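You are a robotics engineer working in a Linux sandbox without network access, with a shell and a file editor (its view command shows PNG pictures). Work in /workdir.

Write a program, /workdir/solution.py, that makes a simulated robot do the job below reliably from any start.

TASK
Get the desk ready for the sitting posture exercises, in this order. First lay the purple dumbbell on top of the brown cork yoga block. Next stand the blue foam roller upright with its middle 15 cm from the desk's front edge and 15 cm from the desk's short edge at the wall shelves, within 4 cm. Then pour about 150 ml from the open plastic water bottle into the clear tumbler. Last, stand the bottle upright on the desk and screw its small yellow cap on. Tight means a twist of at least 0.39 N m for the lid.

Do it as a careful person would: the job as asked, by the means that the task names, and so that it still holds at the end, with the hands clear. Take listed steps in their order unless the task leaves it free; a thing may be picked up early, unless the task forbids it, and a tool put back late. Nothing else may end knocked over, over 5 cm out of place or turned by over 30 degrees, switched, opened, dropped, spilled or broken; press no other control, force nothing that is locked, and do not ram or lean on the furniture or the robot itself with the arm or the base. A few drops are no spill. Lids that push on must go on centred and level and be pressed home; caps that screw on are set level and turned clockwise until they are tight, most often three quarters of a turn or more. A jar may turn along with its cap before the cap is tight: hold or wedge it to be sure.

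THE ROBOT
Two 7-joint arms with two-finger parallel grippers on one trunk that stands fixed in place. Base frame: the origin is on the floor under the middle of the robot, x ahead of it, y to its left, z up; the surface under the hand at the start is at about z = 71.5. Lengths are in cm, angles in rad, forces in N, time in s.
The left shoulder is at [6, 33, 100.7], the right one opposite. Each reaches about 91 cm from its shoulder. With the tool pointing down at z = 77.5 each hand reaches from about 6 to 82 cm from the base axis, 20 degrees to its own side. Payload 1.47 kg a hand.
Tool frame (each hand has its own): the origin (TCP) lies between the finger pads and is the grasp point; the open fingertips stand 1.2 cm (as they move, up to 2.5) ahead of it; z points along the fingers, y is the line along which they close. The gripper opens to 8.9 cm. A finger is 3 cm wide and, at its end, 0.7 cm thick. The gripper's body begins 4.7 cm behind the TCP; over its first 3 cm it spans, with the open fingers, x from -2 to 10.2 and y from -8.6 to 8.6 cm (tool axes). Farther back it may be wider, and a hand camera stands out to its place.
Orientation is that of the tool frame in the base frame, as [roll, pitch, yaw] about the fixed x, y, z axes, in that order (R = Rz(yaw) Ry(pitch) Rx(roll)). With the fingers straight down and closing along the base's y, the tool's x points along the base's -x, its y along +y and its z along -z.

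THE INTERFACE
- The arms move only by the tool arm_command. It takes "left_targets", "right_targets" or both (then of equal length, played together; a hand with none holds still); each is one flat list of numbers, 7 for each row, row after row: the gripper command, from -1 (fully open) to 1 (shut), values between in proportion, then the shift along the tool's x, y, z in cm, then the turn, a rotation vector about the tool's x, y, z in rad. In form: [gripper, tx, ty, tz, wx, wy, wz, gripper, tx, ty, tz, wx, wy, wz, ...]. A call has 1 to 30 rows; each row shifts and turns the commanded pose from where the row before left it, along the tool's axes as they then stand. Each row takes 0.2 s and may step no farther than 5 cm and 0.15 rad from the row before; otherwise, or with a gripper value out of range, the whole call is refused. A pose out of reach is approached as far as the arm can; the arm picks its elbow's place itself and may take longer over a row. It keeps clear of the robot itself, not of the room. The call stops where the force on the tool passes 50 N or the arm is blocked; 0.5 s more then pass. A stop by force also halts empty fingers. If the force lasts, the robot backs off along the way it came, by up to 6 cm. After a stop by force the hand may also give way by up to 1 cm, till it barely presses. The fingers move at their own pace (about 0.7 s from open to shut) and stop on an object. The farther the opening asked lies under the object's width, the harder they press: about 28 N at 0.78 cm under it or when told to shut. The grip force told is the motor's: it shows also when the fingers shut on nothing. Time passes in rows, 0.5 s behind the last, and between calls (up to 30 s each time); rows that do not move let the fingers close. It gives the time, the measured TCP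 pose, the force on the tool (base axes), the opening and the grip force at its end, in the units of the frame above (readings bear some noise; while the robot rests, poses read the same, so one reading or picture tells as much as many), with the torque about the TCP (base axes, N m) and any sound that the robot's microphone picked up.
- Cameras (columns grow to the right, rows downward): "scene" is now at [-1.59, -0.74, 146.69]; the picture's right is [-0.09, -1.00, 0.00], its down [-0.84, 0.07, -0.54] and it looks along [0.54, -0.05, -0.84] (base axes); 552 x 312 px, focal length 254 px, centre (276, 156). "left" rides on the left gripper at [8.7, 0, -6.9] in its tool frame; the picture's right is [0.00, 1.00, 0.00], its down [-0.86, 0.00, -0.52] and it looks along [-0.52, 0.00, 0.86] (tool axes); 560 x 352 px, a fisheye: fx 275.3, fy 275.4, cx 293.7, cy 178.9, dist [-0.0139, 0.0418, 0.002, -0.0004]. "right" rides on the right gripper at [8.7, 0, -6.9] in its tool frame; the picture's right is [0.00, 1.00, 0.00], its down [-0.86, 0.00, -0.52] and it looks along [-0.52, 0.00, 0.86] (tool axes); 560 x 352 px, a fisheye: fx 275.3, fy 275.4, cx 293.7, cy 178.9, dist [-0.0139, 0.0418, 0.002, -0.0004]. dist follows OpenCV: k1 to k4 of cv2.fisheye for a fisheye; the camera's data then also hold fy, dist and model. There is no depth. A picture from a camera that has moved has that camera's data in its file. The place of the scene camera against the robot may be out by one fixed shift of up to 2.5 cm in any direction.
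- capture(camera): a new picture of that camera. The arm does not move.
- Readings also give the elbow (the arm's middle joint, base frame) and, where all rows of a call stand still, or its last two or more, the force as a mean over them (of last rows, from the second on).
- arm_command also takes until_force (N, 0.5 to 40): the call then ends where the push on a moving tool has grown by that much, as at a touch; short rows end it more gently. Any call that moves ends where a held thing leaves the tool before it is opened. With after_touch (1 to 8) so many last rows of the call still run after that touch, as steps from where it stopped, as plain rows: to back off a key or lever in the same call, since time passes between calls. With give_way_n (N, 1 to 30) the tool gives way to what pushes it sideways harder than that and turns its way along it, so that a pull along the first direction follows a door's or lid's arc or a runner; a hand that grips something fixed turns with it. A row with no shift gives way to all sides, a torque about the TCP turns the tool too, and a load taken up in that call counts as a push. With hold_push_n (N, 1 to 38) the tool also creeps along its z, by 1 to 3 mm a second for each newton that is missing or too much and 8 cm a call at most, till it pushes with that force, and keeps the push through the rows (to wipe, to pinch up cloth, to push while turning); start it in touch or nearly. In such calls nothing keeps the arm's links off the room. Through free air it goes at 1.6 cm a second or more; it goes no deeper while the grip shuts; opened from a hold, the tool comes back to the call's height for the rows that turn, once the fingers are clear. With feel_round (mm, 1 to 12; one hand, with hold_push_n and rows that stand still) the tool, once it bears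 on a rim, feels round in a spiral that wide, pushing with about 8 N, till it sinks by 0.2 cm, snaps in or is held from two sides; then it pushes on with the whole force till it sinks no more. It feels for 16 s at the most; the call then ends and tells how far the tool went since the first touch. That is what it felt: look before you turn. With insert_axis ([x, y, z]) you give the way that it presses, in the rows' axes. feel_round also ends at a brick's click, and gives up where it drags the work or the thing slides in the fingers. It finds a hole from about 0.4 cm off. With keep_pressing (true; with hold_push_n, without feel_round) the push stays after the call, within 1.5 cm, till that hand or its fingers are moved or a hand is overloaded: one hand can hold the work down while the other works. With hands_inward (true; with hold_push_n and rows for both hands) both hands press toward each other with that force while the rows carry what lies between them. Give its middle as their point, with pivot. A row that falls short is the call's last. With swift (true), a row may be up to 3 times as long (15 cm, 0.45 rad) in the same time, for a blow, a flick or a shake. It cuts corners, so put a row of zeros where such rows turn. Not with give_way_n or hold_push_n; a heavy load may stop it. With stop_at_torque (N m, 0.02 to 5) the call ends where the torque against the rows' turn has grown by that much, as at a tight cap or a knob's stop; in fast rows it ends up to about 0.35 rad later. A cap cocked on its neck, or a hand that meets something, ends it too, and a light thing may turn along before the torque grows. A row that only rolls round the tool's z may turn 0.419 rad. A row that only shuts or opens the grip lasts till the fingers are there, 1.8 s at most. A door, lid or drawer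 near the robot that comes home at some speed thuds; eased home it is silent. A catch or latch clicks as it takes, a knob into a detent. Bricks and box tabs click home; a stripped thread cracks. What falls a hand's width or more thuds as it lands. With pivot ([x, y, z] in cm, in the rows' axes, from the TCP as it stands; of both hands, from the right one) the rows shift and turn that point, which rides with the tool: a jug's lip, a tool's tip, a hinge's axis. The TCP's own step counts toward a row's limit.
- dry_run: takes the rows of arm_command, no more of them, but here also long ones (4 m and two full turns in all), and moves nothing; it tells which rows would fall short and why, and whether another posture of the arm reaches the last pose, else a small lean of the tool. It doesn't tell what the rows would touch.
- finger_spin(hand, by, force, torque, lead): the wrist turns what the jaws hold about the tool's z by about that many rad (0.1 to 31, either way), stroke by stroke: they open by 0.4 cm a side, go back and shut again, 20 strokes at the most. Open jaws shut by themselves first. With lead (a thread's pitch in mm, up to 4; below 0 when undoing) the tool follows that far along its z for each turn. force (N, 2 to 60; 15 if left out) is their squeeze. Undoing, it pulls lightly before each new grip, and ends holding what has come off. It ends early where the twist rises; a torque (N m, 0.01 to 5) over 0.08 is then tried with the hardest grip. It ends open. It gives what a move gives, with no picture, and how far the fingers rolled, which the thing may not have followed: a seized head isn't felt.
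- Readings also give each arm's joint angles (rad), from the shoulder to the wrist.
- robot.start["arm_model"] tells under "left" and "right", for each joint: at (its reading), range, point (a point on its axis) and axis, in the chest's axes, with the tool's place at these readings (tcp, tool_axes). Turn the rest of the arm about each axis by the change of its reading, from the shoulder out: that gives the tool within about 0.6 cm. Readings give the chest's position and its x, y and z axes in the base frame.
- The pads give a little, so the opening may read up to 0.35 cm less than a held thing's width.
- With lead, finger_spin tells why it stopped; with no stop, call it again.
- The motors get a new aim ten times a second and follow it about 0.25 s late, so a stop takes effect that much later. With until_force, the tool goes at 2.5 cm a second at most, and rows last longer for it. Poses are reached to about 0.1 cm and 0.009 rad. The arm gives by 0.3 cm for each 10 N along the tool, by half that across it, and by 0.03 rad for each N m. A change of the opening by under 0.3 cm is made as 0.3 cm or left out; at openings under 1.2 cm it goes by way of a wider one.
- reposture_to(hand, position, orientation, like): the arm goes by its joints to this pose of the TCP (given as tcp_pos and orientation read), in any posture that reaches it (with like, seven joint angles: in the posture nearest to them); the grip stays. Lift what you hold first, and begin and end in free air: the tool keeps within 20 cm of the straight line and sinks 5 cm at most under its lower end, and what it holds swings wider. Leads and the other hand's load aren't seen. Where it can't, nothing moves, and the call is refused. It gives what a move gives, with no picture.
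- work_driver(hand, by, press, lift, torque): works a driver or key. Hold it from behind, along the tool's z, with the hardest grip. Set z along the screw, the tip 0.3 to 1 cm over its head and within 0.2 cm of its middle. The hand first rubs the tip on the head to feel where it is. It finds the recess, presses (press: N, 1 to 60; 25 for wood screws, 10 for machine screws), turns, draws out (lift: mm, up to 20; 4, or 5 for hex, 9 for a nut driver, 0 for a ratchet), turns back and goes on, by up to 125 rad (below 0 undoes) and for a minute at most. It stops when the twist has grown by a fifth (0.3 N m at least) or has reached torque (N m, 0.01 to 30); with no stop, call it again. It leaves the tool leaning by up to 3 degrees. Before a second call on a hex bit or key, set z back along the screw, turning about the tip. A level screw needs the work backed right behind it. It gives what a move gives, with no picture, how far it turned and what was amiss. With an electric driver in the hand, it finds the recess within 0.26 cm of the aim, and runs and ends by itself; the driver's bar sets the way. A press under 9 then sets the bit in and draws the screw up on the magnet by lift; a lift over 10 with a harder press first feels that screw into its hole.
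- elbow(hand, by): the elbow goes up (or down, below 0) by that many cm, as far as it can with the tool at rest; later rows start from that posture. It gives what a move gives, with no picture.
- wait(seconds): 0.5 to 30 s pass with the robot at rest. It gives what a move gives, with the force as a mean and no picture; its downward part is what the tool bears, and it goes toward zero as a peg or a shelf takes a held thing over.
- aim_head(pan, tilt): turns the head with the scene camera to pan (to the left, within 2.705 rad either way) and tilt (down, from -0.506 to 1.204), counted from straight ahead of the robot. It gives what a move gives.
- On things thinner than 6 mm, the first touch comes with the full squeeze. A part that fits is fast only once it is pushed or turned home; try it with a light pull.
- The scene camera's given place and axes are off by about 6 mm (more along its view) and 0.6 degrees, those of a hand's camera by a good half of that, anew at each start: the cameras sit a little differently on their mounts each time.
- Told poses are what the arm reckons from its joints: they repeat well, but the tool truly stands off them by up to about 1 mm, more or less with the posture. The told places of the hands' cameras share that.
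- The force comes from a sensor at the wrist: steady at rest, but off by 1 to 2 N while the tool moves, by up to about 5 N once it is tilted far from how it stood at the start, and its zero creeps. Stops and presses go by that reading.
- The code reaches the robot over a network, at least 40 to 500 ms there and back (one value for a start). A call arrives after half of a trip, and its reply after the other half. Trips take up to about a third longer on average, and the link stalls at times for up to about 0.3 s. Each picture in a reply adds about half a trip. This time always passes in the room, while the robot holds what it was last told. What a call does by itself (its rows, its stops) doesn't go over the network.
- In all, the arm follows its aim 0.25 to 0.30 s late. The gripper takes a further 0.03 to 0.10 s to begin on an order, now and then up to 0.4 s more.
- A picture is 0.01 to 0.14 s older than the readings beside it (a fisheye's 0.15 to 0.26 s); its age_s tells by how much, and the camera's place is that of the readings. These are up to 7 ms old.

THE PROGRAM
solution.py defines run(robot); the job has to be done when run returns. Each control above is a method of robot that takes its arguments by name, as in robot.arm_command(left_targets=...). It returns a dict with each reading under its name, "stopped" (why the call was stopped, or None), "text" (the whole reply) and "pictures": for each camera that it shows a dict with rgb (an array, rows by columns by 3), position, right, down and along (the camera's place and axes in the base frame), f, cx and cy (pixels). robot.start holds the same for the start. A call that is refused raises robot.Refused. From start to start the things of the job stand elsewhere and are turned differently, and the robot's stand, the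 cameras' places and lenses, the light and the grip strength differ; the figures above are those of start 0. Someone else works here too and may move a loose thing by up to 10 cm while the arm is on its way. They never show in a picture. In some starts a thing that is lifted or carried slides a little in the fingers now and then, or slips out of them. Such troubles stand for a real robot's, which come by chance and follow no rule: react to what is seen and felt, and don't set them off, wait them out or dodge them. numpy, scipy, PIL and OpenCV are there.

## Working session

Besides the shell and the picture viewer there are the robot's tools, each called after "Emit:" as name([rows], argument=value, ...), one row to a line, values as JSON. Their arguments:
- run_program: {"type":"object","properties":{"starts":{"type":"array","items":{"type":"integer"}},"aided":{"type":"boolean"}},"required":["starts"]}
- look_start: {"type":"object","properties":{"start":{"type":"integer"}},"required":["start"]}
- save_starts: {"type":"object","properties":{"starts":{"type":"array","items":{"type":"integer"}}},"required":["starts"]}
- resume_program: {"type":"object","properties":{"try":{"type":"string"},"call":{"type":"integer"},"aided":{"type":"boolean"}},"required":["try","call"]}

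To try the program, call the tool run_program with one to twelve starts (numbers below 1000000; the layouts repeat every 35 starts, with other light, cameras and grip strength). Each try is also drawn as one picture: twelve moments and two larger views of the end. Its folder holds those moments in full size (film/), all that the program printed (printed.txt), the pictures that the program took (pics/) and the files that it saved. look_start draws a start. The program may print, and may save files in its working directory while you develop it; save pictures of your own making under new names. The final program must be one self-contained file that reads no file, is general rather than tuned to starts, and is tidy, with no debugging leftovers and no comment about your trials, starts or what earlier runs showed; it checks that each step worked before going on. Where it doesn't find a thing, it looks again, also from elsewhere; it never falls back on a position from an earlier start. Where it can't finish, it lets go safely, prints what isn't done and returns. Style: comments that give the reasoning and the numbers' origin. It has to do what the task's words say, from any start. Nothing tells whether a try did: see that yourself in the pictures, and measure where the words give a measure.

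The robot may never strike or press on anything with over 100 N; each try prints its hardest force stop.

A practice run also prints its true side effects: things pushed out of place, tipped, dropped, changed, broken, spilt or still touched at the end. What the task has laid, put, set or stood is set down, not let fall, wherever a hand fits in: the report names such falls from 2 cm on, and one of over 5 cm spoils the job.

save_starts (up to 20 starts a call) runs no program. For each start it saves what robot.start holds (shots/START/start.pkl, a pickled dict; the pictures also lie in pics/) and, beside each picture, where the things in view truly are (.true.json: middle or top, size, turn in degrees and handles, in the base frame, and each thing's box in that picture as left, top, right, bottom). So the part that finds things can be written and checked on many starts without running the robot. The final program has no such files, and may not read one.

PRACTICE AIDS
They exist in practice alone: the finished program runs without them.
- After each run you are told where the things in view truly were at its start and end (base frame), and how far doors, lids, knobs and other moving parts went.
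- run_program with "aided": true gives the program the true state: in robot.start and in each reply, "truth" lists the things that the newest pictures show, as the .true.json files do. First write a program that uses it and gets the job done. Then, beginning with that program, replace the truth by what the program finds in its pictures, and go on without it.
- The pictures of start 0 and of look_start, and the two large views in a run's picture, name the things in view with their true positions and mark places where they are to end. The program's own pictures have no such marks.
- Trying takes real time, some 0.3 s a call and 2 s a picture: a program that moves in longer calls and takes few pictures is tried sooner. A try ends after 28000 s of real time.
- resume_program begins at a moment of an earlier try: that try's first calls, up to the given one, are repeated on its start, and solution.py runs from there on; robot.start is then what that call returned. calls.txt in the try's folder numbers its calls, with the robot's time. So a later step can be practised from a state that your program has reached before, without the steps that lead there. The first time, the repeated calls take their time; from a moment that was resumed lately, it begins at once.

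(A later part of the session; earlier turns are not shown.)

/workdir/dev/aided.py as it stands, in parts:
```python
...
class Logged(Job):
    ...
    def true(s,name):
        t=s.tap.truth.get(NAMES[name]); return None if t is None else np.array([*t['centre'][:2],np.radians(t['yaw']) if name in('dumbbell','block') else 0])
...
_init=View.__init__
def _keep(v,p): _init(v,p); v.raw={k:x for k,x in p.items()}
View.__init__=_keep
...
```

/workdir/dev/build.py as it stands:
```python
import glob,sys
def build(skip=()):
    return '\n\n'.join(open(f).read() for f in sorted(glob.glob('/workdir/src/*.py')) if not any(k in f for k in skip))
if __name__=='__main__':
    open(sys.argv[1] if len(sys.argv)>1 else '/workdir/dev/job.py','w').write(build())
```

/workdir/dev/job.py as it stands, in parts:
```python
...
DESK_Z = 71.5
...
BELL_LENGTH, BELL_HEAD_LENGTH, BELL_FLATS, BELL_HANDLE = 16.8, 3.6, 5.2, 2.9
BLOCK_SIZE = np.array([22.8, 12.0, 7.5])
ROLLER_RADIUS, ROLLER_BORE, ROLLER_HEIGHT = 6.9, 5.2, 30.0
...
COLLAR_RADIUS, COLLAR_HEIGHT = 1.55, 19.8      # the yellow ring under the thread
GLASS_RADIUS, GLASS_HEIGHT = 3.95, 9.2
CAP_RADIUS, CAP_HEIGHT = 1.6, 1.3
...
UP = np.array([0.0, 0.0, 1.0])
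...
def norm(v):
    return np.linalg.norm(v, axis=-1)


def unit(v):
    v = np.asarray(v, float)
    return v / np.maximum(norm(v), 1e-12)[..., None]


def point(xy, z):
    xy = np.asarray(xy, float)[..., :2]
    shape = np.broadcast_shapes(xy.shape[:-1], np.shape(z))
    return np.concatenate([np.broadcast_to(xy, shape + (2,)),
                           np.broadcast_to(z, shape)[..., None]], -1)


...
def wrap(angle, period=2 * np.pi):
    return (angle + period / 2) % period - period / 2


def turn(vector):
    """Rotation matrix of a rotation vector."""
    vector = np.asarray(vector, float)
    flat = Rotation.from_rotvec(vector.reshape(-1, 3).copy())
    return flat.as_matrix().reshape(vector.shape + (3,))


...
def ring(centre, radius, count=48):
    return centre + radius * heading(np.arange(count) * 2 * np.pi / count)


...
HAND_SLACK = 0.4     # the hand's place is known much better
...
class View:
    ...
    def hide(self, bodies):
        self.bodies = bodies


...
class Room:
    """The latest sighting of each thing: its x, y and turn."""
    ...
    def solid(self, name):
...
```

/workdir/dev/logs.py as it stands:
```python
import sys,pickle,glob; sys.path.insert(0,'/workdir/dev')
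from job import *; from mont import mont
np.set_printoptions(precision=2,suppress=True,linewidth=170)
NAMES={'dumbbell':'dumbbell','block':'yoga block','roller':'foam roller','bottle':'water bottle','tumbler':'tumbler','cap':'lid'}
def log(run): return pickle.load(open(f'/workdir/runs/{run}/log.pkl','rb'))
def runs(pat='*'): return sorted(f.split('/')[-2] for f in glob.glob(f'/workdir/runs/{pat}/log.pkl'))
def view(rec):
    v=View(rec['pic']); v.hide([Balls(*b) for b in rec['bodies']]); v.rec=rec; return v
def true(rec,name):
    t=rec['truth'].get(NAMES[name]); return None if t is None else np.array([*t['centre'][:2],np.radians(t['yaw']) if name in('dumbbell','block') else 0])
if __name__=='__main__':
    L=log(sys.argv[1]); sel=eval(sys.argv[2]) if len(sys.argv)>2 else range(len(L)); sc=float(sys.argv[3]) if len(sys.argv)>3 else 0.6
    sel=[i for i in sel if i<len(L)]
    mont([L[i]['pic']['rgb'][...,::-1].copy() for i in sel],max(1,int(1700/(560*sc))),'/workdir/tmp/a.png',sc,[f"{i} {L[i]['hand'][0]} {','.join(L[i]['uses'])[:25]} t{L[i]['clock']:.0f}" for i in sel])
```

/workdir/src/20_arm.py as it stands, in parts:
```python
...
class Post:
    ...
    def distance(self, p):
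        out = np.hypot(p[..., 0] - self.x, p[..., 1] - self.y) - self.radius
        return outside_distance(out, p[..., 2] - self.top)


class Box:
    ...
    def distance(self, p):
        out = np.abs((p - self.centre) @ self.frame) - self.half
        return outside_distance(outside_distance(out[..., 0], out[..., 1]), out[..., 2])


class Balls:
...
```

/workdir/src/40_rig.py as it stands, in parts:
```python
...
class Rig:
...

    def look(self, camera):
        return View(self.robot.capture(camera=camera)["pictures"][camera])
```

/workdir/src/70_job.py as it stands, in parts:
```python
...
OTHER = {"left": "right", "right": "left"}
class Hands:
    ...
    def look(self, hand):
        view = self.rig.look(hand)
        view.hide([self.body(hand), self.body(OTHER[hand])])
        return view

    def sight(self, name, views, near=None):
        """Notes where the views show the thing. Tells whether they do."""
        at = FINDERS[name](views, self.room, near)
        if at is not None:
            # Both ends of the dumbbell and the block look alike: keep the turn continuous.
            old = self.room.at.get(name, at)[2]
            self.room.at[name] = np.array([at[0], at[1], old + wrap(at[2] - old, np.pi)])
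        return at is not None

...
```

View /workdir/tmp/a.png

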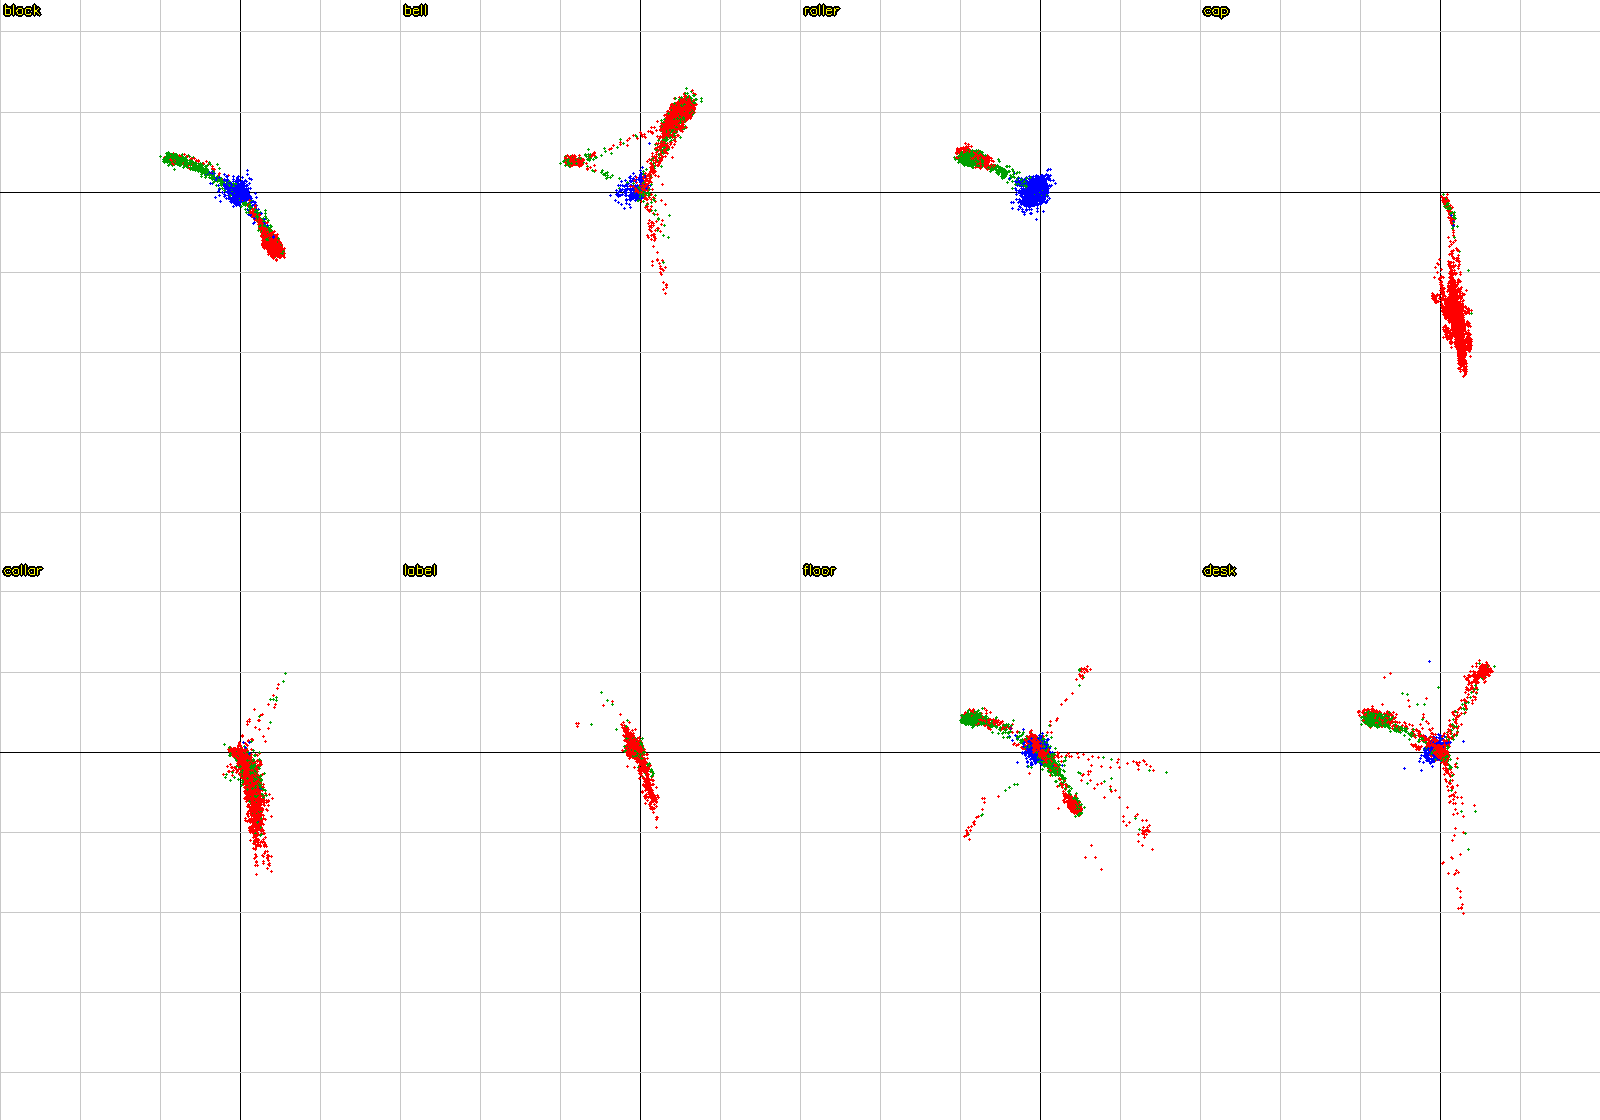

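```bash
cd /workdir && cat > src/50_view.py <<'E'
# ----------------------------------------------------------------------------
# Pictures.
# ----------------------------------------------------------------------------


def ramp(x, zero_at, one_at):
    return np.clip((x - zero_at) / (one_at - zero_at), 0, 1)


class View:
    """A hand camera's picture, its colours taken against the desk's and walls'
    near-white so that exposure and colour cast drop out."""

    def __init__(self, picture, bodies):
        self.position = np.array(picture["position"], float)
        self.axes = np.array([picture["right"], picture["down"], picture["along"]], float)
        self.focal = np.array([picture["f"], picture["fy"]])
        self.centre = np.array([picture["cx"], picture["cy"]])
        self.lens = picture["dist"]
        rgb = cv2.GaussianBlur(np.float32(picture["rgb"]), (0, 0), 0.6) + 3
        red, green, blue = np.moveaxis(rgb / self.white(rgb), -1, 0)
        self.light = np.maximum(np.maximum(red, green), blue)
        self.redness, self.blueness = np.log(red / green), np.log(blue / green)
        self.saturation = np.hypot(self.redness, self.blueness)
        self.hue = np.degrees(np.arctan2(self.blueness, self.redness))
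        self.open = self.past(bodies)

    @staticmethod
    def white(rgb):
        pixels = rgb[::4, ::4].reshape(-1, 3)
        pixels = pixels[(pixels.max(1) < 253) & (np.ptp(np.log(pixels), axis=1) < 0.35)]
        pixels = pixels[pixels.sum(1) >= np.percentile(pixels.sum(1), 50)]
        near = np.ptp(np.log(pixels / np.median(pixels, 0)), axis=1)
        return np.median(pixels[near <= np.percentile(near, 70)], 0).astype(np.float32)

    def past(self, bodies):
        """1 where the lens draws a picture and none of the robot's balls is in the way."""
        height, width = self.light.shape
        rays = self.ray(np.stack(np.meshgrid(np.arange(1.5, width, 4), np.arange(1.5, height, 4)), -1))
        free = rays @ self.axes[2] > np.cos(1.12)
        for body in bodies:
            to, radii = body.centres - self.position, body.radii - HAND_SLACK
            others = norm(to) > radii + 2.0          # not the camera's own housing
            free &= (rays @ unit(to[others]).T < np.sqrt(1 - (radii[others] / norm(to[others])) ** 2)).all(-1)
        return cv2.resize(np.float32(free), (width, height), interpolation=cv2.INTER_NEAREST)

    def bend(self, angle):
        k, square = self.lens, angle * angle
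        return angle * (1 + square * (k[0] + square * (k[1] + square * (k[2] + square * k[3]))))

    def pixel(self, p):
        local = (np.asarray(p, float) - self.position) @ self.axes.T
        angle = np.minimum(np.arctan2(norm(local[..., :2]), local[..., 2]), 1.6)
        return unit(local[..., :2]) * self.bend(angle)[..., None] * self.focal + self.centre

    def ray(self, pixel):
        flat = (np.asarray(pixel, float) - self.centre) / self.focal
        table = np.linspace(0, 1.6, 800)
        angle = np.interp(norm(flat), self.bend(table), table)
        return point(unit(flat) * np.sin(angle)[..., None], np.cos(angle)) @ self.axes

    def sample(self, image, p):
        """The image's values where the points (rows by columns by 3) show; 0 outside it."""
        pixel = np.float32(self.pixel(p))
        return cv2.remap(np.float32(image), pixel[..., 0], pixel[..., 1], cv2.INTER_LINEAR)

    def colour(self, hue, spread, saturation):
        """0 to 1: near that hue (degrees), and more saturated than that."""
        return (ramp(np.abs(wrap(self.hue - hue, 360)), spread + 5, spread - 5)
                * ramp(self.saturation, 0.75 * saturation, 1.25 * saturation) * ramp(self.light, 0.15, 0.22))

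    # Hues as measured on the things. The saturations are about half of theirs,
    # which puts a blurred outline in its right place.
    def purple(self):
        return self.colour(62, 25, 0.25)

    def blue(self):
        return self.colour(153, 25, 0.24)

    def cork(self):
        # The wooden floor has the same hue but is paler; the orange rug is stronger.
        return self.colour(-59, 13, 0.27) * ramp(self.saturation, 0.72, 0.62)

    def yellow(self):
        return self.colour(-84, 14, 0.36)
E
cat > src/55_find.py <<'E'
# ----------------------------------------------------------------------------
# Finding things. A finder gets some views, the room and, if there is one, the
# last sighting; it gives x, y and turn, or None.
# ----------------------------------------------------------------------------

MOVED_AT_MOST = 13.0     # someone may shift a thing by 10 cm


def level_grid(low, high, cell, z):
    axes = [np.arange(a, b + cell / 2, cell) for a, b in zip(low, high)]
    return point(np.stack(np.meshgrid(*axes, indexing="ij"), -1), z)


def search_area(room, near):
    """Round the last sighting, or else the desk as far as the arms reach."""
    front, left = room.corner
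    low, high = np.array([front + 0.5, left - 125]), np.array([front + 72, left - 0.5])
    if near is None:
        return low, high
    middle = np.clip(near[:2], low, high)
    return np.maximum(low, middle - MOVED_AT_MOST), np.minimum(high, middle + MOVED_AT_MOST)


def peaks(score, grid, apart, count):
    """Places of the highest local maxima, that many cells apart."""
    tops = np.argwhere((score == ndimage.maximum_filter(score, apart)) & (score > 0))
    return [grid[i, j] for i, j in sorted(tops, key=lambda ij: -score[tuple(ij)])[:count]]


def climb(score, x, steps, rounds):
    """Pattern search, which does not mind a score that is counted in pixels."""
    x, steps = np.array(x, float), np.array(steps, float)
    best = score(x)
    for _ in range(rounds):
        for _ in range(12):
            tries = x + np.vstack([np.diag(steps), -np.diag(steps)])[np.tile(steps, 2) > 0]
            scores = [score(other) for other in tries]
            if max(scores) <= best:
                break
            x, best = tries[np.argmax(scores)], max(scores)
        steps /= 2
    return x, best


# ---- Solid things: by their outline -----------------------------------------


def prism(section, start, end):
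    """Points on the edges of a bar along x with that cross-section (y, z)."""
    return np.array([(x, y, z) for x in np.linspace(start, end, 5) for y, z in section])


def drum(radius, bottom, top):
    return np.vstack([ring(z * UP, radius, 28) for z in np.linspace(bottom, top, 3)])


def bell_outline():
    def section(radius, corners):
        return ring(np.zeros(3), radius, corners)[:, :2] + (0, BELL_FLATS / 2)

    head, inner = section(BELL_FLATS / np.sqrt(3), 6), BELL_LENGTH / 2 - BELL_HEAD_LENGTH
    return [prism(head, -BELL_LENGTH / 2, -inner), prism(head, inner, BELL_LENGTH / 2),
            prism(section(BELL_HANDLE / 2, 12), -inner, inner)]


# Each thing as convex parts, with its foot's middle at the origin.
BELL_OUTLINE = bell_outline()
BLOCK_OUTLINE = [prism([(y * BLOCK_SIZE[1], z) for y in (-0.5, 0, 0.5) for z in (0, BLOCK_SIZE[2])],
                       -BLOCK_SIZE[0] / 2, BLOCK_SIZE[0] / 2)]
ROLLER_OUTLINE = [drum(ROLLER_RADIUS, 0, ROLLER_HEIGHT)]
ROLLER_CORE = ring(ROLLER_HEIGHT * UP, 5.7, 28)     # the black core and bore, seen from above
CAP_OUTLINE = [drum(CAP_RADIUS, 0, CAP_HEIGHT)]


class Outline:
    """Lays a thing's outline over the views. A pixel of its colour counts +1,
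    one of another colour -1, and one where something may stand before it 0."""

    def __init__(self, views, colour, parts, hole=None):
        self.views, self.parts, self.hole = views, parts, hole
        self.votes = []
        for view in views:
            own, sure = colour(view), view.open.copy()
            if hole is None:
                sure *= (1 - view.blue()) * (1 - view.purple()) * ramp(view.light, 0.28, 0.36)
            self.votes.append(np.float32(own - (1 - own) * sure))

    def covered(self, at, floor):
        """The votes under the outline, view by view."""
        frame, foot = turn(at[2] * UP), point(at, floor)
        for view, votes in zip(self.views, self.votes):
            def shape(points):
                return cv2.convexHull(np.int32(16 * view.pixel(points @ frame.T + foot)))[:, 0]

            shapes = [shape(part) for part in self.parts]
            low = np.maximum(np.vstack(shapes).min(0) // 16, 0)
            high = np.minimum(np.vstack(shapes).max(0) // 16 + 2, votes.shape[::-1])
            if (high > low).all() and unit(foot - view.position) @ view.axes[2] > 0.2:
                mask = np.zeros((high - low)[::-1], np.uint8)
                for corners in shapes:
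                    cv2.fillConvexPoly(mask, np.int32(corners - 16 * low), 1, shift=4)
                if self.hole is not None and view.position[2] > floor + self.hole[0, 2]:
                    cv2.fillConvexPoly(mask, np.int32(shape(self.hole) - 16 * low), 0, shift=4)
                yield votes[low[1]:high[1], low[0]:high[0]][mask > 0]

    def score(self, at, floor):
        return sum(float(votes.sum()) for votes in self.covered(at, floor))

    def agreement(self, at, floor):
        """Share of the counted pixels that have the colour, and of all that count."""
        votes = np.concatenate([np.zeros(1), *self.covered(at, floor)])
        counted = np.abs(votes).sum() + 1e-6
        return np.maximum(votes, 0).sum() / counted, counted / len(votes)

    def find(self, area, floor, size, turns):
        """Fits the outline to the likeliest patches of the colour, each about size cm wide."""
        cell = max(0.3, size / 12)
        grid = level_grid(*area, cell, floor + self.parts[0][:, 2].mean())
        patches = sum(view.sample(np.maximum(votes, 0), grid) for view, votes in zip(self.views, self.votes))
        fits = []
        for place in peaks(ndimage.gaussian_filter(patches, 0.4 * size / cell), grid, int(size / cell), 4):
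            starts = [(*place[:2], yaw) for yaw in (np.arange(10) * np.pi / 10 if turns else [0])]
            start = max(starts, key=lambda at: self.score(at, floor))
            at, score = climb(lambda at: self.score(at, floor), start, (size / 5, size / 5, 0.16 * turns), 7)
            right, seen = self.agreement(at, floor)
            if right > 0.78 and seen > 0.3 and score > 30 and (area[0] - 1 < at[:2]).all() and (at[:2] < area[1] + 1).all():
                fits.append((score, at))
        return max(fits, key=lambda fit: fit[0], default=(0, None))


def find_roller(views, room, near):
    return Outline(views, View.blue, ROLLER_OUTLINE, ROLLER_CORE).find(search_area(room, near), DESK_Z, 12, False)[1]


def find_block(views, room, near):
    return Outline(views, View.cork, BLOCK_OUTLINE).find(search_area(room, near), DESK_Z, 12, True)[1]


def find_dumbbell(views, room, near):
    """Tries the block's top as well as the desk, and notes which one it lies on."""
    outline, area = Outline(views, View.purple, BELL_OUTLINE), search_area(room, near)
    score, at = outline.find(area, DESK_Z, 12, True)
    floor = DESK_Z
    if "block" in room.at:
        top = DESK_Z + BLOCK_SIZE[2]
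        on_top = outline.find(area, top, 12, True)
        if on_top[0] > score and room.solid("block").distance(point(on_top[1], top - 1)) < 0:
            at, floor = on_top[1], top
    if at is not None:
        room.bell_floor = floor
    return at


def find_cap(views, room, near):
    """Other yellow things are larger: the cap's colour must end with its outline."""
    area = search_area(room, near)
    area[1][0] = min(area[1][0], room.corner[0] + 35)
    at = Outline(views, View.yellow, CAP_OUTLINE).find(area, DESK_Z, 3, False)[1]
    if at is None or Outline(views, View.yellow, [drum(2 * CAP_RADIUS, 0, CAP_HEIGHT)]).agreement(at, DESK_Z)[0] > 0.6:
        return None
    return at


# ---- Clear things: by a ring ------------------------------------------------


def ring_contrast(view, image, centre, radius, width):
    """For 36 places round a level ring: the image on it, less the image beside it."""
    rings = np.array([ring(centre, radius + side * width, 36) for side in (0, -1, 1)])
    on, inside, outside = view.sample(image, rings)
    return on - (inside + outside) / 2


def find_ring(views, images, area, z, radius, width, least):
    """The level ring that the images show best. To count, it must stand out by
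    least along two thirds of its length, in two views if there are several."""
    cell = width / 4
    grid = level_grid(area[0] - radius - width, area[1] + radius + width, cell, z)
    reach = radius + 1.6 * width
    off = (norm(level_grid((-reach, -reach), (reach, reach), cell, 0.0)) - radius) / (width / 2)
    kernel = np.float32((1 - off ** 2) * np.exp(-off ** 2 / 2))
    total = 0
    for view, image in zip(views, images):
        # The views disagree by up to half a centimetre, so each one's peaks are widened.
        match = cv2.filter2D(view.sample(image, grid), -1, kernel - kernel.mean())
        total = total + ndimage.maximum_filter(np.maximum(match, 0), 1 + 2 * int(0.4 / cell) * (len(views) > 1))
    best, found = least, None
    for place in peaks(ndimage.gaussian_filter(total, 1), grid, int(radius / cell), 6):
        fits = []
        for view, image in zip(views, images):
            centre, _ = climb(lambda p: ring_contrast(view, image, p, radius, width).mean(), place, (0.2, 0.2, 0), 4)
            fits.append((np.percentile(ring_contrast(view, image, centre, radius, width), 33), *centre[:2]))
        fits = np.array(sorted(fits, reverse=True)[:2])
        if fits[:, 0].mean() > best and fits[-1, 0] > least / 2:
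            best, found = fits[:, 0].mean(), point(fits[:, 1:].mean(0), 0.0)
    return found, best  # DEV


def yellowness(view):
    return ramp(np.abs(wrap(view.hue + 82, 360)), 24, 14) * ramp(view.saturation, 0.03, 0.5)


def find_bottle(views, room, near):
    return find_ring(views, [yellowness(view) for view in views], search_area(room, near),
                     DESK_Z + COLLAR_HEIGHT, COLLAR_RADIUS, 0.8, 0.03)


def thin_dark_lines(view):
    light = np.log(np.float32(view.light))
    return ramp(cv2.morphologyEx(light, cv2.MORPH_BLACKHAT, np.ones((7, 7), np.uint8)), 0.02, 0.25)


def find_tumbler(views, room, near):
    return find_ring(views, [thin_dark_lines(view) for view in views], search_area(room, near),
                     DESK_Z + GLASS_HEIGHT, GLASS_RADIUS - 0.1, 0.7, 0.03)


FINDERS = {"roller": find_roller, "block": find_block, "dumbbell": find_dumbbell,
           "bottle": find_bottle, "tumbler": find_tumbler, "cap": find_cap}


# ---- The desk ---------------------------------------------------------------


def find_edge(views, grid):
    """The row of the grid at which the pale desk top begins after the darker floor."""
    steps, counts = 0, 1e-6
    for view in views:
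        pale = ramp(view.light, 0.55, 0.85) * ramp(view.saturation, 0.25, 0.12)
        value, seen = view.sample(pale, grid), view.sample(view.open * (1 - view.blue()), grid) > 0.9
        both = seen[8:] & seen[:-8]
        steps = steps + ((value[8:] - value[:-8]) * both).sum(1)
        counts = counts + both.sum(1)
    step = np.where(counts > 0.3 * grid.shape[1], steps / counts, 0)
    if step.max() < 0.4:
        return None
    # The desk's top runs on to the wall, so its edge is the first clear step.
    rows = ndimage.label(step > 0.6 * step.max())[0] == 1
    return np.average(grid[4:-4, 0][rows], axis=0, weights=step[rows])


def find_desk_corner(views):
    front = find_edge(views, level_grid((10, -20), (45, 35), 0.15, DESK_Z))
    if front is None:
        return None
    left = find_edge(views, level_grid((front[0] + 1, 25), (front[0] + 25, 68), 0.15, DESK_Z).swapaxes(0, 1)[::-1])
    return None if left is None else np.array([front[0], left[1]])
E
python3 - <<'E'
def sub(p,a,b,n=1):
    s=open(p).read(); assert a in s,(p,a); open(p,'w').write(s.replace(a,b))
sub('src/40_rig.py','''    def look(self, camera):
        return View(self.robot.capture(camera=camera)["pictures"][camera])''','''    def picture(self, camera):
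        return self.robot.capture(camera=camera)["pictures"][camera]''')
sub('src/70_job.py','''        view = self.rig.look(hand)
        view.hide([self.body(hand), self.body(OTHER[hand])])
        return view
''','''        return View(self.rig.picture(hand), [self.body(hand), self.body(OTHER[hand])])
''')
sub('dev/logs.py',"v=View(rec['pic']); v.hide([Balls(*b) for b in rec['bodies']]); v.rec=rec; return v","v=View(rec['pic'],[Balls(*b) for b in rec['bodies']]); v.rec=rec; v.rgb=rec['pic']['rgb']; return v")
sub('dev/aided.py',"def _keep(v,p): _init(v,p); v.raw","def _keep(v,p,b): _init(v,p,b); v.raw")
E
cat > dev/pt.py <<'E'
"""Perception against the truth in logged runs: pt.py PATTERN [names]"""
from logs import *; import time
def room_for(rec,corner):
    r=Room(); r.corner=corner; r.at={k:v.copy() for k,v in rec['at'].items()}; r.bell_floor=rec['floor']; return r
def one(run,names):
    L=log(run); top=L[3]['truth']['desk']['top']; corner=np.array((top[0]-42.5,top[1]+75)); out=[]
    def test(n,views,room,near,tag):
        t=time.time(); at=FINDERS[n](views,room,near); q=None
        if isinstance(at,tuple): at,q=at
        tr=true(views[-1].rec,n)
        if tr is None: tr=next((true(x,n) for x in L if true(x,n) is not None),np.zeros(3))
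        e=None if at is None else np.r_[at[:2]-tr[:2],np.degrees(wrap(at[2]-tr[2],np.pi))]
        out.append((n,tag,run,views[-1].rec['i'],e,q,time.time()-t)); return at
    V=[view(x) for x in L[:4]]
    if 'corner' in names:
        t=time.time(); c=find_desk_corner(V); out.append(('corner','survey',run,3,None if c is None else np.r_[c-corner,0],None,time.time()-t))
    room=Room(); room.corner=corner
    for n in FINDERS:
        if n in names:
            at=test(n,V,room,None,'survey')
        if true(L[3],n) is not None: room.at[n]=true(L[3],n)
    for rec in L[4:]:
        for n in set(rec['uses'])&set(FINDERS)&set(names):
            test(n,[view(rec)],room_for(rec,corner),rec['at'].get(n),rec['tag'][:6]+' '+rec['hand'][0])
    return out
if __name__=='__main__':
    from multiprocessing import Pool
    names=sys.argv[2].split(',') if len(sys.argv)>2 and sys.argv[2]!='all' else ['corner',*FINDERS]
    cv2.setNumThreads(1)
    with Pool(2) as p: R=sum(p.starmap(one,[(r,names) for r in runs(sys.argv[1])]),[])
    for key in sorted({(r[0],r[1]) for r in R}):
        rs=[r for r in R if (r[0],r[1])==key]; ok=[r for r in rs if r[4] is not None]
        E=np.array([r[4] for r in ok]).reshape(-1,3); d=norm(E[:,:2]); qs=[r[5] for r in ok if r[5] is not None]
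        print(key,len(rs),'none',len(rs)-len(ok),*(('med %.2f max %.2f yaw %.1f'%(np.median(d),d.max(),np.abs(E[:,2]).max()),) if len(ok) else ()),'q',np.percentile(qs,[0,10,50]) if qs else '','t %.1f'%max(r[6] for r in rs))
        for r in rs:
            if r[4] is None or norm(r[4][:2])>(1.0 if key[0]!='block' else 1.5) or abs(r[4][2])>6: print('      ',r[2],r[3],r[4],r[5])
E
python3 dev/build.py && cd dev && OMP_NUM_THREADS=1 python3 pt.py '014*'
```

```text
('block', 'lay_du r') 4 none 0 med 1.31 max 1.44 yaw 1.7 q  t 0.0
('block', 'survey') 2 none 0 med 0.41 max 0.50 yaw 2.3 q  t 0.3
('bottle', 'pour l') 6 none 2 med 0.28 max 0.41 yaw 0.0 q [0.42 0.47 0.6 ] t 0.0
       014_start0 15 None 0.03
       014_start3 14 None 0.03
('bottle', 'screw_ l') 2 none 1 med 0.37 max 0.37 yaw 0.0 q [0.44 0.44 0.44] t 0.0
       014_start0 33 None 0.03
('bottle', 'screw_ r') 5 none 0 med 0.86 max 1.05 yaw 0.0 q [0.14 0.26 0.47] t 0.0
       014_start3 32 [-1.03  0.22  0.  ] 0.4651269018650055
('bottle', 'survey') 2 none 0 med 0.23 max 0.26 yaw 0.0 q [0.19 0.19 0.22] t 0.3
('cap', 'lay_du r') 1 none 0 med 0.29 max 0.29 yaw 0.0 q  t 0.0
('cap', 'screw_ r') 8 none 3 med 0.32 max 5.69 yaw 0.0 q  t 0.0
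       014_start3 31 None None
       014_start3 33 [-4.33 -3.7   0.  ] None
       014_start3 35 None None
       014_start3 37 None None
('cap', 'survey') 2 none 2 q  t 0.1
       014_start0 3 None None
       014_start3 3 None None
('corner', 'survey') 2 none 0 med 0.25 max 0.35 yaw 0.0 q  t 0.1
('dumbbell', 'lay_du l') 6 none 0 med 0.29 max 0.51 yaw 0.7 q  t 0.1
('dumbbell', 'survey') 2 none 0 med 0.24 max 0.26 yaw 0.7 q  t 0.2
('roller', 'stand_ l') 6 none 1 med 0.24 max 0.37 yaw 0.0 q  t 0.0
       014_start3 11 None None
('roller', 'survey') 2 none 0 med 0.11 max 0.12 yaw 0.0 q  t 0.1
('tumbler', 'pour r') 8 none 0 med 0.48 max 0.63 yaw 0.0 q [0.59 0.59 0.68] t 0.0
('tumbler', 'survey') 2 none 0 med 0.27 max 0.33 yaw 0.0 q [0.83 0.83 0.84] t 0.3
```

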